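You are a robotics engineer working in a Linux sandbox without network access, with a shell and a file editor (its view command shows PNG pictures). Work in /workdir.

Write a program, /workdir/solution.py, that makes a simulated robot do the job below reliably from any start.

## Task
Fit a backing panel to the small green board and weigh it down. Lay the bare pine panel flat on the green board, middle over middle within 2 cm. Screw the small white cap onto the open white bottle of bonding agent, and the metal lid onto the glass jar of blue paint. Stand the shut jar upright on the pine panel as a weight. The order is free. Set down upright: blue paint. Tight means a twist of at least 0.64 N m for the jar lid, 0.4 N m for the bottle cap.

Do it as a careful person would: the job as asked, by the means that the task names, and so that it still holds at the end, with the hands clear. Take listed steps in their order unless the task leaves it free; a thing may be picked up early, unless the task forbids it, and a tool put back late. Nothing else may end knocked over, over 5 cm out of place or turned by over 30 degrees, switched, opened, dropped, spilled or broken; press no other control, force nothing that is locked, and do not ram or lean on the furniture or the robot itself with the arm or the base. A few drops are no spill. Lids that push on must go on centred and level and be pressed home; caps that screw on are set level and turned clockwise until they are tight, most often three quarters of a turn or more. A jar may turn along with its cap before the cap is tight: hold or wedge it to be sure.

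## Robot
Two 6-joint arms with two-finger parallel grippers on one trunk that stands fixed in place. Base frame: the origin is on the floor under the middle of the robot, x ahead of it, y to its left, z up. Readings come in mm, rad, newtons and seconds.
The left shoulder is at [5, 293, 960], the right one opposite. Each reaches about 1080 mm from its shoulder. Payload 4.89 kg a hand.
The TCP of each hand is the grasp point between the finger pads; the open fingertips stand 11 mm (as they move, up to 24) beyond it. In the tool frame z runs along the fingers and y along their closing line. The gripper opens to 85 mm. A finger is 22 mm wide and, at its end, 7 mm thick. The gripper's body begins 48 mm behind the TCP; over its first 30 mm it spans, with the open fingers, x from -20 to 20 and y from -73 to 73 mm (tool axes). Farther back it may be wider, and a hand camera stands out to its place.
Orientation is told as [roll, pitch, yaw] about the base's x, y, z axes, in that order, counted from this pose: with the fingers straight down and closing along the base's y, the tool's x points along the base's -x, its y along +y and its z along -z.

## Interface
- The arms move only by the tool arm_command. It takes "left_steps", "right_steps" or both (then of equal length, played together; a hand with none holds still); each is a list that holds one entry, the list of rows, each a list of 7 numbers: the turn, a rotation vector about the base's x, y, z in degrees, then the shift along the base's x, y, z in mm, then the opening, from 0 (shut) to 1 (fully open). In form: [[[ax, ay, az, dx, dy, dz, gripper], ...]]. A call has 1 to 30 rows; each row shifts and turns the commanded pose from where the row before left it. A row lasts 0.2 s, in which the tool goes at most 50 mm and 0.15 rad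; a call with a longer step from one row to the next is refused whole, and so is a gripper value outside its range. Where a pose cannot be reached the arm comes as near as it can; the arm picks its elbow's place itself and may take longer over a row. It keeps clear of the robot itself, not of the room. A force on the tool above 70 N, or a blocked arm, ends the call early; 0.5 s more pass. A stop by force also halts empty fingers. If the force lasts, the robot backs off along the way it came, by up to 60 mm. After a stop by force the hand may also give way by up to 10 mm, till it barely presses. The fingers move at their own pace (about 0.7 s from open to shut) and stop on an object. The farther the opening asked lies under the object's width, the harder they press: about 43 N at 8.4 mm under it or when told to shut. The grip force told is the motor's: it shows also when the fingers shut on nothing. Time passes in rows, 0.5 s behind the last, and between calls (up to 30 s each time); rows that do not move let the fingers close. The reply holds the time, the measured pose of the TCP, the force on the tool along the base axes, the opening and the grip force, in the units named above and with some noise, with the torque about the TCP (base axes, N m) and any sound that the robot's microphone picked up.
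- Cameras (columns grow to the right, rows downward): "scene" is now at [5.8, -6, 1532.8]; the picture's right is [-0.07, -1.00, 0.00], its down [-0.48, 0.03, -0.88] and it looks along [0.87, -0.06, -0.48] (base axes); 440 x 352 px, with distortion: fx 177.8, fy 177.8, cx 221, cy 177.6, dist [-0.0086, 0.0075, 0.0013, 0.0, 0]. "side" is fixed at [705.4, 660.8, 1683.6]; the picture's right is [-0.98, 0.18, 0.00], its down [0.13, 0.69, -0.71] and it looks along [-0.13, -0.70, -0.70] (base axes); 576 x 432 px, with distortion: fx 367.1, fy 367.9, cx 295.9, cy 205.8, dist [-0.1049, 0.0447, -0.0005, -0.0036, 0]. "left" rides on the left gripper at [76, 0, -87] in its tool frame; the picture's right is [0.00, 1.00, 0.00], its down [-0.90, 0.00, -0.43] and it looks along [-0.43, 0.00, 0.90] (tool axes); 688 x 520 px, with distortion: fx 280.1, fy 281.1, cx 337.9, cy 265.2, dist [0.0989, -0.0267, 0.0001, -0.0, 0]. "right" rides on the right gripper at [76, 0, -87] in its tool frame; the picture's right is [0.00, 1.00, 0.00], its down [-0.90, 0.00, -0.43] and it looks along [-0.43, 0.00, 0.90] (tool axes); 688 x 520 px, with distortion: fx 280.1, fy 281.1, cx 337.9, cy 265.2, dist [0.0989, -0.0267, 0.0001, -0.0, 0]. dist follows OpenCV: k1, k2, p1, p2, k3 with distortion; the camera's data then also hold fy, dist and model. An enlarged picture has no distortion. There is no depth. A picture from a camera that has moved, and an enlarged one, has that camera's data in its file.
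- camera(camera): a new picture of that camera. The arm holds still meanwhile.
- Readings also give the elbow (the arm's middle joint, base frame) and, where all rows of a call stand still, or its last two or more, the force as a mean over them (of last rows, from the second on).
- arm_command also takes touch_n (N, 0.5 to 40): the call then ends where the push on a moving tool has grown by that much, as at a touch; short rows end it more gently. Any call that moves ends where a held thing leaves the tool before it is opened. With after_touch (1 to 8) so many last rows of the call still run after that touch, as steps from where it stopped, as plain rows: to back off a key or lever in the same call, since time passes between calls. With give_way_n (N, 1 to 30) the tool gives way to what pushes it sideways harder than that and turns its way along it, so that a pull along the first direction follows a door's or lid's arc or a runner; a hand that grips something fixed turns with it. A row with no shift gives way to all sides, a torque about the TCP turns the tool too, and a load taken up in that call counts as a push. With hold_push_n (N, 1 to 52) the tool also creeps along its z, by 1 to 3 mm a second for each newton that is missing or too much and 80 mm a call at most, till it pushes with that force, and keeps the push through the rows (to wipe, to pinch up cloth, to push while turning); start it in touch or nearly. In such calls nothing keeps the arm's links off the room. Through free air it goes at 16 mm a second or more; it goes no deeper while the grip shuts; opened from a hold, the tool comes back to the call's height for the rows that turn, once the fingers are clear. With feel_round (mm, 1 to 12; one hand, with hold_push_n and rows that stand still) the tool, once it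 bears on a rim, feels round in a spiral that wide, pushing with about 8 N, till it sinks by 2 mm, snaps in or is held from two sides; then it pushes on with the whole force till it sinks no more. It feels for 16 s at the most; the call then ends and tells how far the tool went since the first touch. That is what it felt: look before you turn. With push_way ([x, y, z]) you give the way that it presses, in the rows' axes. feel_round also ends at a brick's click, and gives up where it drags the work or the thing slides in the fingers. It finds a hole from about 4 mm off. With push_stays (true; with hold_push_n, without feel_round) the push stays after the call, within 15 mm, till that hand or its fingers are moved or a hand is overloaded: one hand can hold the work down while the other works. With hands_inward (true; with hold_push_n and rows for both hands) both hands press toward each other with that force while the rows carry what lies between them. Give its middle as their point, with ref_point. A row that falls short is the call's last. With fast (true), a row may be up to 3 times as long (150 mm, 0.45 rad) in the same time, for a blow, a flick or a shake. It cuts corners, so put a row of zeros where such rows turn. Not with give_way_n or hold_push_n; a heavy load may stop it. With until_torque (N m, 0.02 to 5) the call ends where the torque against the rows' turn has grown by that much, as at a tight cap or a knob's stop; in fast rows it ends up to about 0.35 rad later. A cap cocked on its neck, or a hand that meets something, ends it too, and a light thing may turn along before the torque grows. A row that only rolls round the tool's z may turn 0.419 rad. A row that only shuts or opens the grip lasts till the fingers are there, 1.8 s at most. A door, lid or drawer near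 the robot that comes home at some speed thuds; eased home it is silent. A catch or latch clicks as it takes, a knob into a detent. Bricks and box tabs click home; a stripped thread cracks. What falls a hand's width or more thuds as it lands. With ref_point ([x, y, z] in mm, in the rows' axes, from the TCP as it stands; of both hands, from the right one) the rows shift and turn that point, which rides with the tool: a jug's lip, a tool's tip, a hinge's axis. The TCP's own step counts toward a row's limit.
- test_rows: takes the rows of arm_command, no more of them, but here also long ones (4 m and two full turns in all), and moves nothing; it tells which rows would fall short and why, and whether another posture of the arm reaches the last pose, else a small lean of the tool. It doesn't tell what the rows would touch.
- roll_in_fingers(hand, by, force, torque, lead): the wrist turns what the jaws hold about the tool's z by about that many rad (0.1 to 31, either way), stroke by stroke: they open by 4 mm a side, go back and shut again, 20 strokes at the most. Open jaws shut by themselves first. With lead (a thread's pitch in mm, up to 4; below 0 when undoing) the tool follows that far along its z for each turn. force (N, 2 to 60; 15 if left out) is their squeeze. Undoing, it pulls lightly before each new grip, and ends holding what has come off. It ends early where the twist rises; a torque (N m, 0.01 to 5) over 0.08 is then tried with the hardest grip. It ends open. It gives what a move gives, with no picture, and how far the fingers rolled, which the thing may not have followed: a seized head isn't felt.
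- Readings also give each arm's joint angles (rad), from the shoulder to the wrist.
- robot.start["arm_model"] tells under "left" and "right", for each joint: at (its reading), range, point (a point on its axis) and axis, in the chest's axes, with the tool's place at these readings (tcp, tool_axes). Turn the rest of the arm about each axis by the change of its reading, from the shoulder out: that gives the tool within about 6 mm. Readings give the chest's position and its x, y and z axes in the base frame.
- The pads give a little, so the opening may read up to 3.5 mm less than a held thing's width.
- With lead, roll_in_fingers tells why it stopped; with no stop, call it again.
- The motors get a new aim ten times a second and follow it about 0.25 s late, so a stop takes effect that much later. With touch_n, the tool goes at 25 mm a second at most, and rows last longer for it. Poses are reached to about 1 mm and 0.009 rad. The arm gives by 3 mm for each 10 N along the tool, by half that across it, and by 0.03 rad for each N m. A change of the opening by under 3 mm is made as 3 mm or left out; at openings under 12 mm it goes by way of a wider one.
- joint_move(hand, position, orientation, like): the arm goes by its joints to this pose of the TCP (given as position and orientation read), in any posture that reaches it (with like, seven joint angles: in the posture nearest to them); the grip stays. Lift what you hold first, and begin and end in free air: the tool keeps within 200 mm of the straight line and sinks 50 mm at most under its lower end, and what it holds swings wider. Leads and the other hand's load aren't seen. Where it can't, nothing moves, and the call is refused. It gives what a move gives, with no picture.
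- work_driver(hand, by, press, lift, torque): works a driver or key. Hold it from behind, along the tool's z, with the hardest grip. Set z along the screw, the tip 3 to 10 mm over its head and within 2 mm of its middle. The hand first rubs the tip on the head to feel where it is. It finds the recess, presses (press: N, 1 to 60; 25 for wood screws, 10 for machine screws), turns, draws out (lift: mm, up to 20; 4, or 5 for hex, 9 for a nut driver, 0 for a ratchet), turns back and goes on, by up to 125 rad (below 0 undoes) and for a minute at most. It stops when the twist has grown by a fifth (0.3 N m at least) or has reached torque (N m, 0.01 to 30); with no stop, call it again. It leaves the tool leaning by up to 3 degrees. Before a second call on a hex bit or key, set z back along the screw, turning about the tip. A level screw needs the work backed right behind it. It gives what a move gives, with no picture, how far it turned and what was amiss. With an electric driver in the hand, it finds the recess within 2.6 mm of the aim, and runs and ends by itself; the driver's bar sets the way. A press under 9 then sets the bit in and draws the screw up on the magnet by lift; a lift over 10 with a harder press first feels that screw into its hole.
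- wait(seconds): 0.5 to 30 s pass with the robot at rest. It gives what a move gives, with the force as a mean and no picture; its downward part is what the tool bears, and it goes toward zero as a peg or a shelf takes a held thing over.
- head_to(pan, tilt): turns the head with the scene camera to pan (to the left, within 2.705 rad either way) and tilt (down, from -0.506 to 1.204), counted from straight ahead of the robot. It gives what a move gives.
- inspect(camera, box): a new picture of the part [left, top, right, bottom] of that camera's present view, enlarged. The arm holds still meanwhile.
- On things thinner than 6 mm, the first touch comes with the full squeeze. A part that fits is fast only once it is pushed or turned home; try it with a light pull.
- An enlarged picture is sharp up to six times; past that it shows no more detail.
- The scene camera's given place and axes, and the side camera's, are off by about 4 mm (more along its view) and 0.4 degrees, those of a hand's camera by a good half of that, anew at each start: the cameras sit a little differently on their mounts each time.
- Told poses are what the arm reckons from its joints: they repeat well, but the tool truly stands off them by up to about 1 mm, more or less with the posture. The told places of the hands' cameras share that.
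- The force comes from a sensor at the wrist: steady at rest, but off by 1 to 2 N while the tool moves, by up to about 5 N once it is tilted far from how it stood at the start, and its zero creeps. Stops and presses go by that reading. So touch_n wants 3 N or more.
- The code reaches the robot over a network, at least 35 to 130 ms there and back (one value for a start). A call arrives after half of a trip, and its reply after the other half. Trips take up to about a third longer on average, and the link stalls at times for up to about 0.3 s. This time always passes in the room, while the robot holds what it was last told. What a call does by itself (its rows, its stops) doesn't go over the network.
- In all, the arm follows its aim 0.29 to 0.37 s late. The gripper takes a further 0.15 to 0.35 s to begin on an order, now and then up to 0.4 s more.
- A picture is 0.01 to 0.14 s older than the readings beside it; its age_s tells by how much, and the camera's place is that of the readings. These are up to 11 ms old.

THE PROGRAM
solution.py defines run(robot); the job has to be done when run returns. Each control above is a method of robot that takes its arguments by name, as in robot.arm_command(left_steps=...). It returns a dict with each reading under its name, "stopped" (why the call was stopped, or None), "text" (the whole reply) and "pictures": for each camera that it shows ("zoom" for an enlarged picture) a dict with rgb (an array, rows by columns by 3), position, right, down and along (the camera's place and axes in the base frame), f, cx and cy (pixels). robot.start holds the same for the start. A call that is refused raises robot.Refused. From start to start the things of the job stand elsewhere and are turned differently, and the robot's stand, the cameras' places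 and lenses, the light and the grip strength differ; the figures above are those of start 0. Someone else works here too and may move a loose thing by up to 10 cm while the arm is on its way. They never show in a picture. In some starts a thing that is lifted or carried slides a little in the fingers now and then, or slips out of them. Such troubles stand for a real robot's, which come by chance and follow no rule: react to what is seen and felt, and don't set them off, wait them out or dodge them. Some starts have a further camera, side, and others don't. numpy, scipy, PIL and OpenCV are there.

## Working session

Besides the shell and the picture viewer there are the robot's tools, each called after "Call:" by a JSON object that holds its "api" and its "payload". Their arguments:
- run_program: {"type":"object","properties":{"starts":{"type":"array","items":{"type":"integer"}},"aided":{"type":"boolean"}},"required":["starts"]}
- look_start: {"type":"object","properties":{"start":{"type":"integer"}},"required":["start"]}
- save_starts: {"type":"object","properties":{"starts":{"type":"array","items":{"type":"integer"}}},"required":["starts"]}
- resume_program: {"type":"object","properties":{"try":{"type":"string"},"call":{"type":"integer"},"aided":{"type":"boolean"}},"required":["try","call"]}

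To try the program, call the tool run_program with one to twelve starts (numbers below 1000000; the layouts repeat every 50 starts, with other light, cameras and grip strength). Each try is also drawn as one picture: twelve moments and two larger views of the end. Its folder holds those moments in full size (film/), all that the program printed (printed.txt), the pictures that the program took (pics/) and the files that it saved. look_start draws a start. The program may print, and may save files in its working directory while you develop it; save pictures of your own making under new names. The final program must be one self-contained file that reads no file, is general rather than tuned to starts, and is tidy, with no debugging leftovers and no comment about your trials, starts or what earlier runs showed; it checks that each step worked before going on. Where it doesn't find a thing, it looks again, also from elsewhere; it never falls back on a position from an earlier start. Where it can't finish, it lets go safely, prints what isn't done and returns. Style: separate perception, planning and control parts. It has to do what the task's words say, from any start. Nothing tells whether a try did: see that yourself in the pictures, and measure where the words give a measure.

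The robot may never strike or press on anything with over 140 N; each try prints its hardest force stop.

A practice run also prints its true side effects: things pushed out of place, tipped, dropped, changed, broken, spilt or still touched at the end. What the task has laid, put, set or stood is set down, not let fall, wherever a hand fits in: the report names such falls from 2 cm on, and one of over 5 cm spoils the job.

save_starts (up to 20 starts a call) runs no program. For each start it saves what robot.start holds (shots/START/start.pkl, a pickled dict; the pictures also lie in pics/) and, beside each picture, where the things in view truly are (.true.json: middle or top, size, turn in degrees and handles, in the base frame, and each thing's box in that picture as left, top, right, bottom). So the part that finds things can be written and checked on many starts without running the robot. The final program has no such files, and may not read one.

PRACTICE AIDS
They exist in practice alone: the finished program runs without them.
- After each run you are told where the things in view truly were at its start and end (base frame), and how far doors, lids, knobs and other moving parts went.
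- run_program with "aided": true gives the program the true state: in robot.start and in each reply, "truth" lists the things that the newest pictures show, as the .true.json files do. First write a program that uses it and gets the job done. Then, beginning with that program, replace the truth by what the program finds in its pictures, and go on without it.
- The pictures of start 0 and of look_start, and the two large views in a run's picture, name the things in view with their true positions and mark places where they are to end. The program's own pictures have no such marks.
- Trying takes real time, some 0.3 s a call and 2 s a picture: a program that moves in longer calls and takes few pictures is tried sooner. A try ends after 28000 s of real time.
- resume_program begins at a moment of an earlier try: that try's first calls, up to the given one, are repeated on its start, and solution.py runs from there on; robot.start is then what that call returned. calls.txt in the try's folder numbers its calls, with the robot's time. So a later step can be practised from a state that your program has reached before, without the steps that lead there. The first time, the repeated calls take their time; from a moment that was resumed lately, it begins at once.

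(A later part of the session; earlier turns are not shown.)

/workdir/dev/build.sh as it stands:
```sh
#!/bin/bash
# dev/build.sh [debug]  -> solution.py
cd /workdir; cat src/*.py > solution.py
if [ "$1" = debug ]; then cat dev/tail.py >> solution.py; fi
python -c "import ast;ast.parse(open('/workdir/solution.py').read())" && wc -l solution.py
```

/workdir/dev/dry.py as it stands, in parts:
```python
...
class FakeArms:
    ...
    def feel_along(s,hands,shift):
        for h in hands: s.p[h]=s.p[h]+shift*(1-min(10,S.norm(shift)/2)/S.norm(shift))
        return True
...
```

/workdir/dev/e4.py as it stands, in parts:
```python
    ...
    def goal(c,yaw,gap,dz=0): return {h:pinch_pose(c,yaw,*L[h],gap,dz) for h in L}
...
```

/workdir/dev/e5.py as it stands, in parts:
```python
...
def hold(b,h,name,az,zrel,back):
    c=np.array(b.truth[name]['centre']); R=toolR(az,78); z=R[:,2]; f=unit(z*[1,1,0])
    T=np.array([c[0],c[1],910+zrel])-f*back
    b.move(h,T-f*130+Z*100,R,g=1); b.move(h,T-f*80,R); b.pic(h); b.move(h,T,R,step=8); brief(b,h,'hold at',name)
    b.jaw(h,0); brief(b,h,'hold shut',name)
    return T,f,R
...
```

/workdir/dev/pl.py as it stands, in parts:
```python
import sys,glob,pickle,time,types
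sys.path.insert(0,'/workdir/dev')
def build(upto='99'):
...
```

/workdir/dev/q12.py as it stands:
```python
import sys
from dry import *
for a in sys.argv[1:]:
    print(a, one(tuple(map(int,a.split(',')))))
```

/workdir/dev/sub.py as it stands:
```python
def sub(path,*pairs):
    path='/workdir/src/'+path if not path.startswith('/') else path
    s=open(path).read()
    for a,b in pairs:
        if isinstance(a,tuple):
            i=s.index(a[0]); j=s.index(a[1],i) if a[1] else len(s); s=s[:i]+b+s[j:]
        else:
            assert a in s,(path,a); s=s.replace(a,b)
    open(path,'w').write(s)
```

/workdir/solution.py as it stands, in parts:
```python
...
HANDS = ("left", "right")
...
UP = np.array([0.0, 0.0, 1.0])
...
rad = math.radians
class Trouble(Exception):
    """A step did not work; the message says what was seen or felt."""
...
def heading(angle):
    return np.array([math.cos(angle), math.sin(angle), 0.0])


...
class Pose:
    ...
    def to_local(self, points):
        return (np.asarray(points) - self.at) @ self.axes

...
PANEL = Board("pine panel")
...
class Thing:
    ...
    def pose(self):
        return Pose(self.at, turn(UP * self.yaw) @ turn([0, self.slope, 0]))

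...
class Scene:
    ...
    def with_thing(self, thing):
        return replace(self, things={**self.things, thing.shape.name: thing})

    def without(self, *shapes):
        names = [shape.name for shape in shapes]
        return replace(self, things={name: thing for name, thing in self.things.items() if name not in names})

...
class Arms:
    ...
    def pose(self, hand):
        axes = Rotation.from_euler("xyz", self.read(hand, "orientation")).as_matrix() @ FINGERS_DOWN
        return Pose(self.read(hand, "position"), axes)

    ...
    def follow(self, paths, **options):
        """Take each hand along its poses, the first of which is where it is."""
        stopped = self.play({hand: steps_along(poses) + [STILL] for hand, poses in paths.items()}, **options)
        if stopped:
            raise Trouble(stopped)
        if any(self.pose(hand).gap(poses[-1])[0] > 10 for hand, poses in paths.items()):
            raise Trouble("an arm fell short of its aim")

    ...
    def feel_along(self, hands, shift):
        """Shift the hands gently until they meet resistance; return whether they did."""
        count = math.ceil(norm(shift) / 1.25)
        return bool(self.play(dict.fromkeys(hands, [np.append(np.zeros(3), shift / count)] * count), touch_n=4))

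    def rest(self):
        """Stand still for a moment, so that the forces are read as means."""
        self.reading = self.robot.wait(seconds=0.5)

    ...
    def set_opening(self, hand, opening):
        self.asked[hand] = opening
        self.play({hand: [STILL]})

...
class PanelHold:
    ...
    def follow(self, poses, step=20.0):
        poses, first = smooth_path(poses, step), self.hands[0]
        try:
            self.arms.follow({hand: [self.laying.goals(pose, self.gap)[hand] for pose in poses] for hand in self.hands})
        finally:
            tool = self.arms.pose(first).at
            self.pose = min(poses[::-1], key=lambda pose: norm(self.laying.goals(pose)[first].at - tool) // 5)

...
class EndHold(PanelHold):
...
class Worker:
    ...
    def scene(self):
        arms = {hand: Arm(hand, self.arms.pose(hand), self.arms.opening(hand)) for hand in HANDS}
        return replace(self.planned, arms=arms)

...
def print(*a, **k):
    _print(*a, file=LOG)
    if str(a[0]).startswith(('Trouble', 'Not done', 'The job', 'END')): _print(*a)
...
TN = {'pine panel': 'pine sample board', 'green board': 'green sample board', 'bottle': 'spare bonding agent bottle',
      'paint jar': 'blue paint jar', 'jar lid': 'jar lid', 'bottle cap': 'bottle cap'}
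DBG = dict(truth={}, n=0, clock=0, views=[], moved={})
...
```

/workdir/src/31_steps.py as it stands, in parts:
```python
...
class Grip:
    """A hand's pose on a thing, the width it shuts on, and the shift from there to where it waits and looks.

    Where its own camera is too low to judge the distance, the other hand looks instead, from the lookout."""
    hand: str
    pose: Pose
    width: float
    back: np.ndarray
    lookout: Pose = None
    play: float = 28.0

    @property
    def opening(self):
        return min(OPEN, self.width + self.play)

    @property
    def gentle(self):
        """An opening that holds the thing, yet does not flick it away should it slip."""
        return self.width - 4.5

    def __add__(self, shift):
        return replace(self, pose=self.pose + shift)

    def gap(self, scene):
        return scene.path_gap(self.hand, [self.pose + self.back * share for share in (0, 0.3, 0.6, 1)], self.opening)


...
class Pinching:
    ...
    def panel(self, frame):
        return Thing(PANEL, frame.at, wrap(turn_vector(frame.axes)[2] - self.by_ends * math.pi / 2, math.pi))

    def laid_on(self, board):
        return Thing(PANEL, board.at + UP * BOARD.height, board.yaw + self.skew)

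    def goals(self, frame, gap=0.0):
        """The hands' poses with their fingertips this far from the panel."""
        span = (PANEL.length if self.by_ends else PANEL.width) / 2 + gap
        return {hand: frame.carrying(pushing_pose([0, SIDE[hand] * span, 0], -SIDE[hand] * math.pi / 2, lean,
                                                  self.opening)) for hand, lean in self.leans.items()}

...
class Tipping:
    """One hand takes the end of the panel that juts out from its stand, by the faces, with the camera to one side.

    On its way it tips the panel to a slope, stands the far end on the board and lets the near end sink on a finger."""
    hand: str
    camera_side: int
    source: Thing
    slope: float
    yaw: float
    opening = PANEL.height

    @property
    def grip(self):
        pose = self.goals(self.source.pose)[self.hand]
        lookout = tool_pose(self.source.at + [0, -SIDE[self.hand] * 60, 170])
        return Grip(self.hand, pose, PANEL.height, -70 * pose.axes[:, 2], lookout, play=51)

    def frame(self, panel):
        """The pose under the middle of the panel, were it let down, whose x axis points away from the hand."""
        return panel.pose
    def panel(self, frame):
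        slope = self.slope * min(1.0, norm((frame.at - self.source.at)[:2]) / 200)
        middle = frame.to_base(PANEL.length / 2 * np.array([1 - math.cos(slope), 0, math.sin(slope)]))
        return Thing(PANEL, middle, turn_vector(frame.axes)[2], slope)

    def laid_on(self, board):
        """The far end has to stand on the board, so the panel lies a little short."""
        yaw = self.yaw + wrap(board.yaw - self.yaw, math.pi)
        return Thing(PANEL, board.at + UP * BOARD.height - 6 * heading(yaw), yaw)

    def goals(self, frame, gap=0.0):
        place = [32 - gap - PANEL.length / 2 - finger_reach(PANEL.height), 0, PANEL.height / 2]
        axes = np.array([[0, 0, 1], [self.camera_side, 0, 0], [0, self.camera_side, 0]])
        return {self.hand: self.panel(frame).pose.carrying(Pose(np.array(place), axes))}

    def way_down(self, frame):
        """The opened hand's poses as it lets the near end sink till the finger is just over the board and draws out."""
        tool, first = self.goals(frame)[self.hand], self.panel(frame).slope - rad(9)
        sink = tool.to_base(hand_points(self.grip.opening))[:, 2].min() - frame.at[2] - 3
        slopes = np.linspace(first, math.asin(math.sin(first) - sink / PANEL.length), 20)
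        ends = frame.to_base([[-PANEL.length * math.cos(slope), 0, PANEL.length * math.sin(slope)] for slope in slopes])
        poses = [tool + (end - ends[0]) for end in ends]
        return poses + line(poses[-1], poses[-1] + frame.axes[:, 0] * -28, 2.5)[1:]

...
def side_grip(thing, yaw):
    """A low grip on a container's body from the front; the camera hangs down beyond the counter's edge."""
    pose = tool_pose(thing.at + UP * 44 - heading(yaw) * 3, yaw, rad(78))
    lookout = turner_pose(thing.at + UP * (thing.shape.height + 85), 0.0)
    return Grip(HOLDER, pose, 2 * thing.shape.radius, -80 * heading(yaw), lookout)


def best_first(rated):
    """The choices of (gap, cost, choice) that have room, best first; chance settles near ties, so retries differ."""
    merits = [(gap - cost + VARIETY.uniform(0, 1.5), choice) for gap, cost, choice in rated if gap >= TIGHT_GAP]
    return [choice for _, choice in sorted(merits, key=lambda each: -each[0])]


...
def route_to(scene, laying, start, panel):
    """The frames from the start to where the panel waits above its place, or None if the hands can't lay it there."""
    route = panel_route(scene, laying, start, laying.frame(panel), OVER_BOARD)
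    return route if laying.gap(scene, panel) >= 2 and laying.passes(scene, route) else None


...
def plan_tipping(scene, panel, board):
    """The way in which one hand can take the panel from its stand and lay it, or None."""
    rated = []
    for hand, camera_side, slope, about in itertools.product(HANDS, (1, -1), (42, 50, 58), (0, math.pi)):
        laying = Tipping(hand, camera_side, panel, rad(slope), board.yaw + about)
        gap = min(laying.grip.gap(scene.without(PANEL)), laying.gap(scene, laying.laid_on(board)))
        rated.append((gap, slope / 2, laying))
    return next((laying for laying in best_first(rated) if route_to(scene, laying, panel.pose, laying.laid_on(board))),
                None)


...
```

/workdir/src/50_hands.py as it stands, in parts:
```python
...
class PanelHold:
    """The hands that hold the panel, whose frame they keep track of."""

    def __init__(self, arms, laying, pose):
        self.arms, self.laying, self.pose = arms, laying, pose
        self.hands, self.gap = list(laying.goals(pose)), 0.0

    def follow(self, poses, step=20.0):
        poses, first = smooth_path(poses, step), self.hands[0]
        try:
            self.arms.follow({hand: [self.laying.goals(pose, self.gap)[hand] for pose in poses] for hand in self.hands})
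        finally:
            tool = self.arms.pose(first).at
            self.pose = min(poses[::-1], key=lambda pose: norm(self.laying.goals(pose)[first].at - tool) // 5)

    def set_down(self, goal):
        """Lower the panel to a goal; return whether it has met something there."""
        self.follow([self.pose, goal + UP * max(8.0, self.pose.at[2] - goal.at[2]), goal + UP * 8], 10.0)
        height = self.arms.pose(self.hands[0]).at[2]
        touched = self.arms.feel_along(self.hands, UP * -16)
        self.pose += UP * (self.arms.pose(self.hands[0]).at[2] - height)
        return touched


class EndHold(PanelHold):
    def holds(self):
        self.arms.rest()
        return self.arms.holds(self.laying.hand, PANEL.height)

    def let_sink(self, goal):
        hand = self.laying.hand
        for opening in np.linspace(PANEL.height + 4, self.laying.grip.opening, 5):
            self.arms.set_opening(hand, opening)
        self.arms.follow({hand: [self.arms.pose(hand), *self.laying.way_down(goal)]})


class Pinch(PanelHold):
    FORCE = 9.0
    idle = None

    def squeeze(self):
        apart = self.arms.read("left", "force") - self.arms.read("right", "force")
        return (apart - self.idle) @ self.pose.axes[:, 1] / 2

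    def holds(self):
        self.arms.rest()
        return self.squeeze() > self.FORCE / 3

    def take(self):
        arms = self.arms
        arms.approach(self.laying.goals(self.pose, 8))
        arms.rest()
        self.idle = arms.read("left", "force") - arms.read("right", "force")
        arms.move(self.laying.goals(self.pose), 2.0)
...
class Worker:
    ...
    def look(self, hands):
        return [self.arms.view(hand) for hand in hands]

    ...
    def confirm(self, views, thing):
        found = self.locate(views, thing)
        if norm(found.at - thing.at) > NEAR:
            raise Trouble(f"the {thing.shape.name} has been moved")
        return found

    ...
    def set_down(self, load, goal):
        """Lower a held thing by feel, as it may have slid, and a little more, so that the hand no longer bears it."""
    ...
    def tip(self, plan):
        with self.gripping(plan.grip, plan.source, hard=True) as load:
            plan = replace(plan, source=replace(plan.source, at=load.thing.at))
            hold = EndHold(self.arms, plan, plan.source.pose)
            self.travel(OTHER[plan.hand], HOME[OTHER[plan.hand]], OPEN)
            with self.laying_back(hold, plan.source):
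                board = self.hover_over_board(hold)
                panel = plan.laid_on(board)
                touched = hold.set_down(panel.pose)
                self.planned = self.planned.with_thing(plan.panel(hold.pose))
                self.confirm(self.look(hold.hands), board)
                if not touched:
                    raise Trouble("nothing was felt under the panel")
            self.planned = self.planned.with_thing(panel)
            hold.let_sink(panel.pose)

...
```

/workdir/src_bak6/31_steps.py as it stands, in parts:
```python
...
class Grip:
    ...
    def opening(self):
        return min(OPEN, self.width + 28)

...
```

```bash
cd /workdir && python - <<'E'
import sys; sys.path.insert(0,'dev')
from sub import sub
sub('31_steps.py',('BOARD.height - 6 * heading(yaw)','BOARD.height - 11 * heading(yaw)'))
E
dev/build.sh debug && cat >> solution.py <<'E'
def plan_tipping(scene, panel, board):
    y = round(np.degrees(board.yaw))
    slope = 34 if y < 0 else 38 if y < 23 else 45 if y < 40 else 39
    rated = []
    for hand, camera_side, about in itertools.product(HANDS, (1, -1), (0, math.pi)):
        laying = Tipping(hand, camera_side, panel, rad(slope), board.yaw + about)
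        gap = min(laying.grip.gap(scene.without(PANEL)), laying.gap(scene, laying.laid_on(board)))
        print('opt', hand, camera_side, about, gap)
        rated.append((gap, slope / 2, laying))
    return next((laying for laying in best_first(rated) if route_to(scene, laying, panel.pose, laying.laid_on(board))), None)
def let_sink(self, goal):
    hand = self.laying.hand
    def rep(tag):
        T = DBG['truth'][TN['pine panel']]; a = rad(T['tilt']); c = goal.to_local(np.array(T['centre']))
        print('SINK', tag, 'tilt', T['tilt'], 'toe slide %.1f' % (c[0] + 80 * math.cos(a) - 9.5 * math.sin(a) - 80), 'side %.1f' % c[1])
    rep('down')
    for opening in np.linspace(PANEL.height + 4, self.laying.grip.opening, 5):
        self.arms.set_opening(hand, opening)
    rep('open')
    poses = [self.arms.pose(hand), *self.laying.way_down(goal)]
    for k in range(0, len(poses) - 1, 7):
        self.arms.follow({hand: poses[k:k + 8]}); rep(k)
EndHold.let_sink = let_sink
ROUNDS = 1
E
```

```text
2177 solution.py
```

Call:
{"api": "run_program", "payload": {"starts": [45,47,40,46], "aided": true}}

```text
start 45: the program ran to its end; ended at 84 s after 39 calls; force stops 0; side effects: none; picture: runs/037_start45/film.png
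truly, at the start (base frame, mm): pine sample board middle [670.0, -250.0, 994.0], turned 180.0 degrees; green sample board middle [814.0, 442.0, 919.0], turned 159.0 degrees; spare bonding agent bottle middle [760.0, -351.0, 976.0], turned 26.0 degrees; blue paint jar middle [901.0, 138.0, 961.0], turned 74.0 degrees
truly, at the end (base frame, mm): pine sample board middle [810.0, 445.0, 938.0], turned 159.0 degrees; green sample board middle [814.0, 442.0, 919.0], turned 159.0 degrees; spare bonding agent bottle middle [760.0, -351.0, 976.0], turned 26.0 degrees; blue paint jar middle [901.0, 138.0, 961.0], turned 74.0 degrees; sponge middle [658.0, 420.0, 926.0]; wax polish tin lid middle [670.0, -250.0, 983.0], turned 180.0 degrees; wax polish tin middle [670.0, -250.0, 945.0], turned 180.0 degrees
truly, parts that move: desk fan vanes turns from 0 (shut) to 180 (open) degrees: 0 at the start, 0 to 0 on the way, 0 at the end; desk fan speed dial turns from 0 (shut) to 120 (open) degrees: 0 at the start, 0 to 0 on the way, 0 at the end; cleaner spray bottle trigger turns from 0 (shut) to 20 (open) degrees: -0 at the start, -0 to -0 on the way, -0 at the end; top right counter drawer slides from 0 (shut) to 475 (open) mm: 0 at the start, 0 to 0 on the way, 0 at the end; second right counter drawer slides from 0 (shut) to 475 (open) mm: 0 at the start, 0 to 0 on the way, 0 at the end
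Not done: lay the panel on the green board; shut the paint jar; stand the jar on the panel; shut the bottle
END t 84.1 cpu 8

start 47: the program ran to its end; ended at 83 s after 39 calls; force stops 0; side effects: none; picture: runs/037_start47/film.png
truly, at the start (base frame, mm): pine sample board middle [670.0, -250.0, 994.0], turned 180.0 degrees; green sample board middle [820.0, 430.0, 919.0], turned 19.0 degrees; spare bonding agent bottle middle [870.0, -157.0, 976.0], turned -29.0 degrees; blue paint jar middle [768.0, 117.0, 961.0], turned 109.0 degrees; jar lid middle [630.0, 150.0, 917.0], turned 180.0 degrees; bottle cap middle [650.0, -50.0, 918.0], turned 180.0 degrees; sponge middle [658.0, 420.0, 926.0]
truly, at the end (base frame, mm): pine sample board middle [864.0, 447.0, 938.0], turned -161.0 degrees; green sample board middle [820.0, 430.0, 919.0], turned 19.0 degrees; spare bonding agent bottle middle [870.0, -157.0, 976.0], turned -29.0 degrees; blue paint jar middle [768.0, 117.0, 961.0], turned 109.0 degrees; sponge middle [658.0, 420.0, 926.0]; wax polish tin lid middle [670.0, -250.0, 983.0], turned 180.0 degrees; wax polish tin middle [670.0, -250.0, 945.0], turned 180.0 degrees
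truly, parts that move: desk fan vanes turns from 0 (shut) to 180 (open) degrees: 0 at the start, 0 to 0 on the way, 0 at the end; desk fan speed dial turns from 0 (shut) to 120 (open) degrees: 0 at the start, 0 to 0 on the way, 0 at the end; cleaner spray bottle trigger turns from 0 (shut) to 20 (open) degrees: -0 at the start, -0 to -0 on the way, -0 at the end; top right counter drawer slides from 0 (shut) to 475 (open) mm: 0 at the start, 0 to 0 on the way, 0 at the end; second right counter drawer slides from 0 (shut) to 475 (open) mm: 0 at the start, 0 to 0 on the way, 0 at the end
Not done: lay the panel on the green board; shut the paint jar; stand the jar on the panel; shut the bottle
END t 83.2 cpu 8

start 40: the program ran to its end; ended at 87 s after 41 calls; force stops 0; side effects: none; picture: runs/037_start40/film.png
truly, at the start (base frame, mm): pine sample board middle [670.0, -300.0, 994.0], turned 180.0 degrees; green sample board middle [801.0, 75.0, 919.0], turned 27.0 degrees; spare bonding agent bottle middle [885.0, -327.0, 976.0], turned -26.0 degrees; blue paint jar middle [941.0, -144.0, 961.0], turned 8.0 degrees; wax polish tin middle [670.0, -300.0, 945.0], turned 180.0 degrees; jar lid middle [630.0, 100.0, 917.0], turned -180.0 degrees; bottle cap middle [650.0, -100.0, 918.0], turned -180.0 degrees
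truly, at the end (base frame, mm): pine sample board middle [797.0, 73.0, 938.0], turned -153.0 degrees; green sample board middle [801.0, 75.0, 919.0], turned 27.0 degrees; spare bonding agent bottle middle [885.0, -327.0, 976.0], turned -26.0 degrees; blue paint jar middle [941.0, -144.0, 961.0], turned 8.0 degrees; wax polish tin lid middle [670.0, -300.0, 983.0], turned 180.0 degrees; sponge middle [658.0, 370.0, 926.0]; wax polish tin middle [670.0, -300.0, 945.0], turned 180.0 degrees
truly, parts that move: desk fan vanes turns from 0 (shut) to 180 (open) degrees: 0 at the start, 0 to 0 on the way, 0 at the end; desk fan speed dial turns from 0 (shut) to 120 (open) degrees: 0 at the start, 0 to 0 on the way, 0 at the end; cleaner spray bottle trigger turns from 0 (shut) to 20 (open) degrees: -0 at the start, -0 to -0 on the way, -0 at the end; top right counter drawer slides from 0 (shut) to 475 (open) mm: 0 at the start, 0 to 0 on the way, 0 at the end; second right counter drawer slides from 0 (shut) to 475 (open) mm: 0 at the start, 0 to 0 on the way, 0 at the end
Not done: lay the panel on the green board; shut the paint jar; stand the jar on the panel; shut the bottle
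END t 86.7 cpu 8

start 46: the program ran to its end; ended at 91 s after 41 calls; force stops 0; side effects: none; picture: runs/037_start46/film.png
truly, at the start (base frame, mm): pine sample board middle [670.0, -250.0, 994.0], turned 180.0 degrees; green sample board middle [808.0, 436.0, 919.0], turned -102.0 degrees; spare bonding agent bottle middle [899.0, -299.0, 976.0], turned -58.0 degrees; blue paint jar middle [910.0, -53.0, 961.0], turned 115.0 degrees; wax polish tin middle [670.0, -250.0, 945.0], turned 180.0 degrees; jar lid middle [630.0, 150.0, 917.0], turned 180.0 degrees; desk fan vanes middle [858.0, -564.0, 1175.0], turned to 0.0 degrees (shut 0.0, open 180.0); bottle cap middle [650.0, -50.0, 918.0], turned 180.0 degrees; sponge middle [658.0, 420.0, 926.0]
truly, at the end (base frame, mm): pine sample board middle [811.0, 449.0, 938.0], turned -102.0 degrees; green sample board middle [808.0, 436.0, 919.0], turned -102.0 degrees; spare bonding agent bottle middle [899.0, -299.0, 976.0], turned -58.0 degrees; blue paint jar middle [910.0, -53.0, 961.0], turned 115.0 degrees; sponge middle [658.0, 420.0, 926.0]; wax polish tin lid middle [670.0, -250.0, 983.0], turned 180.0 degrees; wax polish tin middle [670.0, -250.0, 945.0], turned 180.0 degrees
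truly, parts that move: desk fan vanes turns from 0 (shut) to 180 (open) degrees: 0 at the start, 0 to 0 on the way, 0 at the end; desk fan speed dial turns from 0 (shut) to 120 (open) degrees: 0 at the start, 0 to 0 on the way, 0 at the end; cleaner spray bottle trigger turns from 0 (shut) to 20 (open) degrees: -0 at the start, -0 to -0 on the way, -0 at the end; top right counter drawer slides from 0 (shut) to 475 (open) mm: 0 at the start, 0 to 0 on the way, 0 at the end; second right counter drawer slides from 0 (shut) to 475 (open) mm: 0 at the start, 0 to 0 on the way, 0 at the end
Not done: lay the panel on the green board; shut the paint jar; stand the jar on the panel; shut the bottle
END t 90.5 cpu 8
```

```bash
cd /workdir && for s in 45 47 40 46; do echo == $s; grep -E 'SINK|STEP|opt left|Trouble' runs/037_start$s/log.txt; done
```

```text
== 45
opt left 1 0 10.0
opt left 1 3.141592653589793 -99.0
opt left -1 0 10.0
opt left -1 3.141592653589793 -99.0
STEP lay tip left 1 [ 34.   -21.14]
SINK down tilt 33 toe slide 0.8 side 1.5
SINK open tilt 24 toe slide -0.1 side 0.5
SINK 0 tilt 19 toe slide 2.0 side 1.1
SINK 7 tilt 13 toe slide 2.1 side 0.9
SINK 14 tilt 7 toe slide 3.6 side 0.6
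SINK 21 tilt 0 toe slide 5.3 side 0.6
SINK 28 tilt 0 toe slide 5.3 side 0.6
== 47
opt left 1 0 5.0
opt left 1 3.141592653589793 -99.0
opt left -1 0 5.0
opt left -1 3.141592653589793 -99.0
STEP lay tip left -1 [38.   19.22]
SINK down tilt 37 toe slide 11.5 side 1.3
SINK open tilt 0 toe slide 57.7 side 1.2
SINK 0 tilt 0 toe slide 57.7 side 1.2
SINK 7 tilt 0 toe slide 57.7 side 1.2
SINK 14 tilt 0 toe slide 57.7 side 1.2
SINK 21 tilt 0 toe slide 57.7 side 1.2
SINK 28 tilt 0 toe slide 57.7 side 1.2
== 40
opt left 1 0 15.95210326355297
opt left 1 3.141592653589793 -99.0
opt left -1 0 15.95210326355297
opt left -1 3.141592653589793 -99.0
STEP lay tip left 1 [45.   26.82]
SINK down tilt 45 toe slide -0.5 side -0.3
SINK open tilt 35 toe slide -0.1 side 0.2
SINK 0 tilt 27 toe slide 1.4 side 0.7
SINK 7 tilt 17 toe slide 3.7 side 0.7
SINK 14 tilt 7 toe slide 4.6 side 0.3
SINK 21 tilt 0 toe slide 6.4 side 0.3
SINK 28 tilt 0 toe slide 6.4 side 0.3
== 46
opt left 1 0 5.0
opt left 1 3.141592653589793 -99.0
opt left -1 0 -99.0
opt left -1 3.141592653589793 -99.0
STEP lay tip left 1 [39.   77.78]
SINK down tilt 38 toe slide 7.6 side 0.6
SINK open tilt 29 toe slide 6.8 side -0.3
SINK 0 tilt 21 toe slide 9.5 side 0.0
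SINK 7 tilt 0 toe slide 24.3 side 0.3
SINK 14 tilt 0 toe slide 24.3 side 0.3
SINK 21 tilt 0 toe slide 24.3 side 0.3
SINK 28 tilt 0 toe slide 24.3 side 0.3
```

```bash
cd /workdir && cat > /tmp/e2.py <<'E'
import sys; sys.path.insert(0,'/workdir/dev')
from sub import sub
sub('31_steps.py',
('''    lookout: Pose = None
    play: float = 28.0
''','''    lookout: Pose = None
'''),
('self.width + self.play','self.width + 28'),
(', lookout, play=51)',', lookout)'),
('''    yaw: float
    opening = PANEL.height
''','''    yaw: float
    depth: float = 35.0
    opening = PANEL.height
'''),
('[32 - gap - PANEL.length / 2','[self.depth - gap - PANEL.length / 2'),
('self.panel(frame).slope - rad(9)','self.panel(frame).slope - rad(5)'),
('frame.axes[:, 0] * -28, 2.5)','frame.axes[:, 0] * -34, 2.5)'),
('(42, 50, 58)','(39, 46)'),
)
sub('50_hands.py',
('''    """The hands that hold the panel, whose frame they keep track of."""
''','''    """The hands that hold the panel, whose frame they keep track of."""
    FEEL_FROM = 8.0
'''),
('''        self.follow([self.pose, goal + UP * max(8.0, self.pose.at[2] - goal.at[2]), goal + UP * 8], 10.0)
        height = self.arms.pose(self.hands[0]).at[2]
        touched = self.arms.feel_along(self.hands, UP * -16)
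''','''        over = goal + UP * max(self.FEEL_FROM, self.pose.at[2] - goal.at[2])
        self.follow([self.pose, over, goal + UP * self.FEEL_FROM], 10.0)
        height = self.arms.pose(self.hands[0]).at[2]
        touched = self.arms.feel_along(self.hands, UP * -(self.FEEL_FROM + 8))
'''),
(('class EndHold(','class Pinch('),'''class EndHold(PanelHold):
    FEEL_FROM = 18.0

    def holds(self):
        self.arms.rest()
        return self.arms.holds(self.laying.hand, PANEL.height)

    def stand_far_end(self, goal):
        """Lower the far end onto the board; an early touch tells how far the panel has slid in the fingers."""
        hand = self.laying.hand
        while self.laying.depth > 13:
            if not self.set_down(goal):
                raise Trouble("nothing was felt under the panel")
            tool = self.arms.pose(hand)
            slid = (tool.at[2] + 1 - self.laying.goals(goal)[hand].at[2]) / math.sin(self.laying.slope)
            if slid < 3.5:
                return
            self.laying = replace(self.laying, depth=self.laying.depth - slid)
            self.pose += slid * tool.axes[:, 2]
        raise Trouble("the panel has slid too far in the fingers")

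    def let_sink(self, goal):
        hand = self.laying.hand
        for opening in np.linspace(PANEL.height + 4, self.laying.grip.opening, 4):
            self.arms.set_opening(hand, opening)
        self.arms.follow({hand: [self.arms.pose(hand), *self.laying.way_down(goal)]})


'''),
('''                touched = hold.set_down(panel.pose)
                self.planned = self.planned.with_thing(plan.panel(hold.pose))
                self.confirm(self.look(hold.hands), board)
                if not touched:
                    raise Trouble("nothing was felt under the panel")
''','''                hold.stand_far_end(panel.pose)
                self.planned = self.planned.with_thing(plan.panel(hold.pose))
                self.confirm(self.look(hold.hands), board)
'''))
open('/workdir/dev/tail.py','a').write('''def _rep(tag, goal):
    T = DBG['truth'].get(TN['pine panel'])
    if T:
        a = rad(T['tilt']); c = goal.to_local(np.array(T['centre']))
        print('SINK', tag, 'tilt', T['tilt'], 'toe slide %.1f' % (c[0] + 80 * math.cos(a) - 9.5 * math.sin(a) - 80), 'side %.1f' % c[1])
_ls = EndHold.let_sink
def let_sink(self, goal):
    _rep('down depth %.1f' % self.laying.depth, goal); _ls(self, goal); _rep('end', goal)
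EndHold.let_sink = let_sink
''')
E
python /tmp/e2.py && cd dev && OMP_NUM_THREADS=1 python q12.py 45,0 46,0 47,0 40,0 28,0 && cd .. && dev/build.sh debug && echo 'ROUNDS = 1' >> solution.py
```

```text
45 0 tip-1/39/-21 <the panel has slid too far in the fingers> tip-1/39/-21 <the panel has slid too far in the fingers> jar shut tle shut tip1/39/-21 <the panel has slid too far in the fingers> tip1/39/-21 <the panel has slid too far in the fingers> tip-1/39/-21 <the panel has slid too far in the fingers> tip1/46/-21 <the panel has sl NOTDONE ['lay the panel on the green board', 'stand the jar on the panel'] 11
45,0 fail
46 0 tip1/39/78 <the panel has slid too far in the fingers> tip1/39/78 <the panel has slid too far in the fingers> jar shut tle shut tip1/39/78 <the panel has slid too far in the fingers> tip1/39/78 <the panel has slid too far in the fingers> tip1/39/78 <the panel has slid too far in the fingers> tip1/39/78 <the panel has slid too fa NOTDONE ['lay the panel on the green board', 'stand the jar on the panel'] 10
46,0 fail
47 0 tip-1/39/19 <the panel has slid too far in the fingers> tip1/39/19 <the panel has slid too far in the fingers> jar shut tle shut tip1/39/19 <the panel has slid too far in the fingers> tip1/39/19 <the panel has slid too far in the fingers> tip-1/39/19 <the panel has slid too far in the fingers> tip1/39/19 <the panel has slid too  NOTDONE ['lay the panel on the green board', 'stand the jar on the panel'] 11
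47,0 fail
40 0 tip-1/39/27 <the panel has slid too far in the fingers> tip1/39/27 <the panel has slid too far in the fingers> jar shut tle shut lay-15 jar tle   10
40,0 odd
28 0 tip-1/39/-90 <the panel has slid too far in the fingers> tip-1/39/-90 <the panel has slid too far in the fingers> jar shut tle shut tip-1/39/90 <no clear way for the left hand> tip-1/39/-90 <the panel has slid too far in the fingers> tip-1/39/-90 <the panel has slid too far in the fingers> tip-1/39/90 <no clear way for the left  NOTDONE ['lay the panel on the green board', 'stand the jar on the panel'] 12
28,0 fail
2202 solution.py
```

```bash
cd /workdir/dev && sed -i 's|(1-min(10,S.norm(shift)/2)/S.norm(shift))|(1-min(7 if round(S.norm(shift),3) in (16,26) else 10,S.norm(shift)/2)/S.norm(shift))|' dry.py && OMP_NUM_THREADS=1 python q12.py 45,0 46,0 47,0 40,0 28,0
```

```text
45 0 tip-1/39/-21 jar shut jar tle shut tle   8
45,0 odd
46 0 tip1/39/78 jar shut jar tle shut tle   7
46,0 odd
47 0 tip-1/39/19 jar shut jar tle shut tle   8
47,0 odd
40 0 tip-1/39/27 jar shut jar tle shut tle   8
40,0 odd
28 0 tip-1/39/-90 jar shut jar tle shut tle   10
28,0 odd
```

Call:
{"api": "run_program", "payload": {"starts": [46,47,95,96,97,146], "aided": true}}

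```text
start 46: the program ran to its end; ended at 87 s after 36 calls; force stops 0; side effects: none; picture: runs/038_start46/film.png
truly, at the start (base frame, mm): pine sample board middle [670.0, -250.0, 994.0], turned 180.0 degrees; green sample board middle [808.0, 436.0, 919.0], turned -102.0 degrees; spare bonding agent bottle middle [899.0, -299.0, 976.0], turned -58.0 degrees; blue paint jar middle [910.0, -53.0, 961.0], turned 115.0 degrees; wax polish tin middle [670.0, -250.0, 945.0], turned 180.0 degrees; jar lid middle [630.0, 150.0, 917.0], turned 180.0 degrees; desk fan vanes middle [858.0, -564.0, 1175.0], turned to 0.0 degrees (shut 0.0, open 180.0); bottle cap middle [650.0, -50.0, 918.0], turned 180.0 degrees; sponge middle [658.0, 420.0, 926.0]
truly, at the end (base frame, mm): pine sample board middle [808.0, 432.0, 938.0], turned -102.0 degrees; green sample board middle [808.0, 436.0, 919.0], turned -102.0 degrees; spare bonding agent bottle middle [899.0, -299.0, 976.0], turned -58.0 degrees; blue paint jar middle [910.0, -53.0, 961.0], turned 115.0 degrees; sponge middle [658.0, 420.0, 926.0]; wax polish tin lid middle [670.0, -250.0, 983.0], turned 180.0 degrees; wax polish tin middle [670.0, -250.0, 945.0], turned 180.0 degrees
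truly, parts that move: desk fan vanes turns from 0 (shut) to 180 (open) degrees: 0 at the start, 0 to 0 on the way, 0 at the end; desk fan speed dial turns from 0 (shut) to 120 (open) degrees: 0 at the start, 0 to 0 on the way, 0 at the end; cleaner spray bottle trigger turns from 0 (shut) to 20 (open) degrees: -0 at the start, -0 to -0 on the way, -0 at the end; top right counter drawer slides from 0 (shut) to 475 (open) mm: 0 at the start, 0 to 0 on the way, 0 at the end; second right counter drawer slides from 0 (shut) to 475 (open) mm: 0 at the start, 0 to 0 on the way, 0 at the end
Not done: lay the panel on the green board; shut the paint jar; stand the jar on the panel; shut the bottle
END t 86.9 cpu 8

start 47: the program ran to its end; ended at 88 s after 38 calls; force stops 0; side effects: none; picture: runs/038_start47/film.png
truly, at the start (base frame, mm): pine sample board middle [670.0, -250.0, 994.0], turned 180.0 degrees; green sample board middle [820.0, 430.0, 919.0], turned 19.0 degrees; spare bonding agent bottle middle [870.0, -157.0, 976.0], turned -29.0 degrees; blue paint jar middle [768.0, 117.0, 961.0], turned 109.0 degrees; jar lid middle [630.0, 150.0, 917.0], turned 180.0 degrees; bottle cap middle [650.0, -50.0, 918.0], turned 180.0 degrees; sponge middle [658.0, 420.0, 926.0]
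truly, at the end (base frame, mm): pine sample board middle [816.0, 429.0, 938.0], turned -161.0 degrees; green sample board middle [820.0, 430.0, 919.0], turned 19.0 degrees; spare bonding agent bottle middle [870.0, -157.0, 976.0], turned -29.0 degrees; blue paint jar middle [768.0, 117.0, 961.0], turned 109.0 degrees; sponge middle [658.0, 420.0, 926.0]; wax polish tin lid middle [670.0, -250.0, 983.0], turned 180.0 degrees; wax polish tin middle [670.0, -250.0, 945.0], turned 180.0 degrees
truly, parts that move: desk fan vanes turns from 0 (shut) to 180 (open) degrees: 0 at the start, 0 to 0 on the way, 0 at the end; desk fan speed dial turns from 0 (shut) to 120 (open) degrees: 0 at the start, 0 to 0 on the way, 0 at the end; cleaner spray bottle trigger turns from 0 (shut) to 20 (open) degrees: -0 at the start, -0 to -0 on the way, -0 at the end; top right counter drawer slides from 0 (shut) to 475 (open) mm: 0 at the start, 0 to 0 on the way, 0 at the end; second right counter drawer slides from 0 (shut) to 475 (open) mm: 0 at the start, 0 to 0 on the way, 0 at the end
Not done: lay the panel on the green board; shut the paint jar; stand the jar on the panel; shut the bottle
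END t 88.2 cpu 8

start 95: the program ran to its end; ended at 86 s after 37 calls; force stops 0; side effects: none; picture: runs/038_start95/film.png
truly, at the start (base frame, mm): pine sample board middle [670.0, -250.0, 994.0], turned 180.0 degrees; green sample board middle [814.0, 442.0, 919.0], turned 159.0 degrees; spare bonding agent bottle middle [760.0, -351.0, 976.0], turned 26.0 degrees; blue paint jar middle [901.0, 138.0, 961.0], turned 74.0 degrees; wax polish tin middle [670.0, -250.0, 945.0], turned 180.0 degrees; bottle cap middle [650.0, -50.0, 918.0], turned 180.0 degrees
truly, at the end (base frame, mm): pine sample board middle [809.0, 441.0, 938.0], turned 160.0 degrees; green sample board middle [814.0, 442.0, 919.0], turned 159.0 degrees; spare bonding agent bottle middle [760.0, -351.0, 976.0], turned 26.0 degrees; blue paint jar middle [901.0, 138.0, 961.0], turned 74.0 degrees; sponge middle [658.0, 420.0, 926.0]; wax polish tin lid middle [670.0, -250.0, 983.0], turned 180.0 degrees; wax polish tin middle [670.0, -250.0, 945.0], turned 180.0 degrees
truly, parts that move: desk fan vanes turns from 0 (shut) to 180 (open) degrees: 0 at the start, 0 to 0 on the way, 0 at the end; desk fan speed dial turns from 0 (shut) to 120 (open) degrees: 0 at the start, 0 to 0 on the way, 0 at the end; cleaner spray bottle trigger turns from 0 (shut) to 20 (open) degrees: -0 at the start, -0 to -0 on the way, -0 at the end; top right counter drawer slides from 0 (shut) to 475 (open) mm: 0 at the start, 0 to 0 on the way, 0 at the end; second right counter drawer slides from 0 (shut) to 475 (open) mm: 0 at the start, 0 to 0 on the way, 0 at the end
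Not done: lay the panel on the green board; shut the paint jar; stand the jar on the panel; shut the bottle
END t 86.2 cpu 8

start 96: the program ran to its end; ended at 83 s after 36 calls; force stops 0; side effects: none; picture: runs/038_start96/film.png
truly, at the start (base frame, mm): pine sample board middle [670.0, -250.0, 994.0], turned 180.0 degrees; green sample board middle [808.0, 436.0, 919.0], turned -102.0 degrees; spare bonding agent bottle middle [899.0, -299.0, 976.0], turned -58.0 degrees; blue paint jar middle [910.0, -53.0, 961.0], turned 115.0 degrees; wax polish tin middle [670.0, -250.0, 945.0], turned 180.0 degrees; bottle cap middle [650.0, -50.0, 918.0], turned 180.0 degrees; jar lid middle [630.0, 150.0, 917.0], turned 180.0 degrees
truly, at the end (base frame, mm): pine sample board middle [807.0, 433.0, 938.0], turned -102.0 degrees; green sample board middle [808.0, 436.0, 919.0], turned -102.0 degrees; spare bonding agent bottle middle [899.0, -299.0, 976.0], turned -58.0 degrees; blue paint jar middle [910.0, -53.0, 961.0], turned 115.0 degrees; sponge middle [658.0, 420.0, 926.0]; wax polish tin lid middle [670.0, -250.0, 983.0], turned 180.0 degrees; wax polish tin middle [670.0, -250.0, 945.0], turned 180.0 degrees
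truly, parts that move: desk fan vanes turns from 0 (shut) to 180 (open) degrees: 0 at the start, 0 to 0 on the way, 0 at the end; desk fan speed dial turns from 0 (shut) to 120 (open) degrees: 0 at the start, 0 to 0 on the way, 0 at the end; cleaner spray bottle trigger turns from 0 (shut) to 20 (open) degrees: -0 at the start, -0 to -0 on the way, -0 at the end; top right counter drawer slides from 0 (shut) to 475 (open) mm: 0 at the start, 0 to 0 on the way, 0 at the end; second right counter drawer slides from 0 (shut) to 475 (open) mm: 0 at the start, 0 to 0 on the way, 0 at the end
Not done: lay the panel on the green board; shut the paint jar; stand the jar on the panel; shut the bottle
END t 82.5 cpu 8

start 97: the program ran to its end; ended at 83 s after 35 calls; force stops 0; side effects: none; picture: runs/038_start97/film.png
truly, at the start (base frame, mm): pine sample board middle [670.0, -250.0, 994.0], turned 180.0 degrees; green sample board middle [820.0, 430.0, 919.0], turned 19.0 degrees; spare bonding agent bottle middle [870.0, -157.0, 976.0], turned -29.0 degrees; blue paint jar middle [768.0, 117.0, 961.0], turned 109.0 degrees; jar lid middle [630.0, 150.0, 917.0], turned 180.0 degrees; sponge middle [658.0, 420.0, 926.0]
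truly, at the end (base frame, mm): pine sample board middle [819.0, 430.0, 938.0], turned -161.0 degrees; green sample board middle [820.0, 430.0, 919.0], turned 19.0 degrees; spare bonding agent bottle middle [870.0, -157.0, 976.0], turned -29.0 degrees; blue paint jar middle [768.0, 117.0, 961.0], turned 109.0 degrees; sponge middle [658.0, 420.0, 926.0]; wax polish tin lid middle [670.0, -250.0, 983.0], turned 180.0 degrees; wax polish tin middle [670.0, -250.0, 945.0], turned 180.0 degrees
truly, parts that move: desk fan vanes turns from 0 (shut) to 180 (open) degrees: 0 at the start, 0 to 0 on the way, 0 at the end; desk fan speed dial turns from 0 (shut) to 120 (open) degrees: 0 at the start, 0 to 0 on the way, 0 at the end; cleaner spray bottle trigger turns from 0 (shut) to 20 (open) degrees: -0 at the start, -0 to -0 on the way, -0 at the end; top right counter drawer slides from 0 (shut) to 475 (open) mm: 0 at the start, 0 to 0 on the way, 0 at the end; second right counter drawer slides from 0 (shut) to 475 (open) mm: 0 at the start, 0 to 0 on the way, 0 at the end
Not done: lay the panel on the green board; shut the paint jar; stand the jar on the panel; shut the bottle
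END t 82.6 cpu 8

start 146: the program ran to its end; ended at 91 s after 38 calls; force stops 0; side effects: none; picture: runs/038_start146/film.png
truly, at the start (base frame, mm): pine sample board middle [670.0, -250.0, 994.0], turned 180.0 degrees; green sample board middle [808.0, 436.0, 919.0], turned -102.0 degrees; spare bonding agent bottle middle [899.0, -299.0, 976.0], turned -58.0 degrees; blue paint jar middle [910.0, -53.0, 961.0], turned 115.0 degrees; wax polish tin middle [670.0, -250.0, 945.0], turned 180.0 degrees; desk fan vanes middle [858.0, -564.0, 1175.0], turned to 0.0 degrees (shut 0.0, open 180.0); bottle cap middle [650.0, -50.0, 918.0], turned 180.0 degrees
truly, at the end (base frame, mm): pine sample board middle [809.0, 432.0, 938.0], turned -102.0 degrees; green sample board middle [808.0, 436.0, 919.0], turned -102.0 degrees; spare bonding agent bottle middle [899.0, -299.0, 976.0], turned -58.0 degrees; blue paint jar middle [910.0, -53.0, 961.0], turned 115.0 degrees; sponge middle [658.0, 420.0, 926.0]; wax polish tin lid middle [670.0, -250.0, 983.0], turned 180.0 degrees; wax polish tin middle [670.0, -250.0, 945.0], turned 180.0 degrees
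truly, parts that move: desk fan vanes turns from 0 (shut) to 180 (open) degrees: 0 at the start, 0 to 0 on the way, 0 at the end; desk fan speed dial turns from 0 (shut) to 120 (open) degrees: 0 at the start, 0 to 0 on the way, 0 at the end; cleaner spray bottle trigger turns from 0 (shut) to 20 (open) degrees: -0 at the start, -0 to -0 on the way, -0 at the end; top right counter drawer slides from 0 (shut) to 475 (open) mm: 0 at the start, 0 to 0 on the way, 0 at the end; second right counter drawer slides from 0 (shut) to 475 (open) mm: 0 at the start, 0 to 0 on the way, 0 at the end
Not done: lay the panel on the green board; shut the paint jar; stand the jar on the panel; shut the bottle
END t 91.4 cpu 8
```

```bash
cd /workdir && for d in runs/038*; do echo == $d; grep -E 'SINK|STEP|opt left|Trouble|truth: mple' $d/log.txt | cut -c1-150; done
```

```text
== runs/038_start146
STEP lay tip left 1 [39.  77.7]
      truth: mple board [670.0, -250.0, 995.0] -> [758.0, 110.0, 1021.0] tilt 39
      truth: mple board [758.0, 110.0, 1021.0] -> [813.0, 454.0, 1040.0] tilt 39
      truth: mple board [813.0, 454.0, 1041.0] -> [814.0, 456.0, 999.0] tilt 39
      truth: mple board [814.0, 455.0, 986.0] -> [813.0, 448.0, 1004.0] tilt 39
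      truth: mple board [813.0, 448.0, 1004.0] -> [812.0, 449.0, 986.0] tilt 38
SINK down depth 26.1 tilt 38 toe slide 1.3 side -0.3
      truth: mple board [811.0, 444.0, 981.0] -> [809.0, 432.0, 938.0] tilt 0
SINK end tilt 0 toe slide 6.9 side -1.0
== runs/038_start46
STEP lay tip left 1 [39.   77.77]
      truth: mple board [670.0, -250.0, 994.0] -> [758.0, 109.0, 1021.0] tilt 39
      truth: mple board [758.0, 109.0, 1021.0] -> [811.0, 447.0, 1048.0] tilt 39
      truth: mple board [811.0, 447.0, 1048.0] -> [812.0, 449.0, 1006.0] tilt 39
      truth: mple board [812.0, 449.0, 1006.0] -> [812.0, 448.0, 986.0] tilt 38
SINK down depth 35.0 tilt 38 toe slide 0.6 side -0.8
      truth: mple board [811.0, 444.0, 981.0] -> [808.0, 432.0, 938.0] tilt 0
SINK end tilt 0 toe slide 7.0 side -0.2
== runs/038_start47
STEP lay tip left -1 [39.   19.19]
      truth: mple board [670.0, -250.0, 995.0] -> [784.0, 156.0, 1091.0] tilt 39
      truth: mple board [784.0, 156.0, 1091.0] -> [840.0, 437.0, 1038.0] tilt 39
      truth: mple board [840.0, 436.0, 1038.0] -> [841.0, 438.0, 997.0] tilt 39
      truth: mple board [841.0, 438.0, 986.0] -> [831.0, 434.0, 1004.0] tilt 39
      truth: mple board [831.0, 434.0, 1004.0] -> [831.0, 434.0, 986.0] tilt 38
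SINK down depth 21.6 tilt 38 toe slide -0.4 side -0.4
      truth: mple board [828.0, 433.0, 981.0] -> [816.0, 429.0, 938.0] tilt 0
SINK end tilt 0 toe slide 6.6 side -0.2
== runs/038_start95
STEP lay tip left 1 [ 39.   -21.15]
      truth: mple board [670.0, -250.0, 995.0] -> [778.0, 163.0, 1069.0] tilt 39
      truth: mple board [778.0, 163.0, 1069.0] -> [834.0, 433.0, 1040.0] tilt 39
      truth: mple board [834.0, 433.0, 1040.0] -> [832.0, 433.0, 998.0] tilt 39
      truth: mple board [832.0, 432.0, 986.0] -> [824.0, 436.0, 1005.0] tilt 39
      truth: mple board [824.0, 436.0, 1005.0] -> [824.0, 436.0, 986.0] tilt 39
SINK down depth 23.3 tilt 39 toe slide -0.1 side -0.5
      truth: mple board [820.0, 437.0, 981.0] -> [809.0, 441.0, 938.0] tilt 0
SINK end tilt 0 toe slide 7.9 side -0.8
== runs/038_start96
STEP lay tip left 1 [39.   77.73]
      truth: mple board [670.0, -250.0, 995.0] -> [757.0, 107.0, 1033.0] tilt 39
      truth: mple board [757.0, 107.0, 1033.0] -> [811.0, 448.0, 1047.0] tilt 39
      truth: mple board [811.0, 448.0, 1047.0] -> [811.0, 450.0, 1004.0] tilt 39
      truth: mple board [811.0, 450.0, 1004.0] -> [811.0, 449.0, 986.0] tilt 38
SINK down depth 35.0 tilt 38 toe slide 0.9 side 0.1
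      truth: mple board [810.0, 444.0, 980.0] -> [807.0, 433.0, 938.0] tilt 0
SINK end tilt 0 toe slide 7.3 side 0.7
== runs/038_start97
STEP lay tip left -1 [39.   19.29]
      truth: mple board [670.0, -250.0, 995.0] -> [777.0, 156.0, 1090.0] tilt 38
      truth: mple board [777.0, 156.0, 1090.0] -> [833.0, 435.0, 1046.0] tilt 38
      truth: mple board [833.0, 435.0, 1046.0] -> [834.0, 436.0, 1004.0] tilt 38
      truth: mple board [834.0, 436.0, 1004.0] -> [834.0, 435.0, 986.0] tilt 38
SINK down depth 35.0 tilt 38 toe slide 2.7 side -1.1
      truth: mple board [829.0, 434.0, 980.0] -> [819.0, 430.0, 938.0] tilt 0
SINK end tilt 0 toe slide 9.7 side -0.9
```

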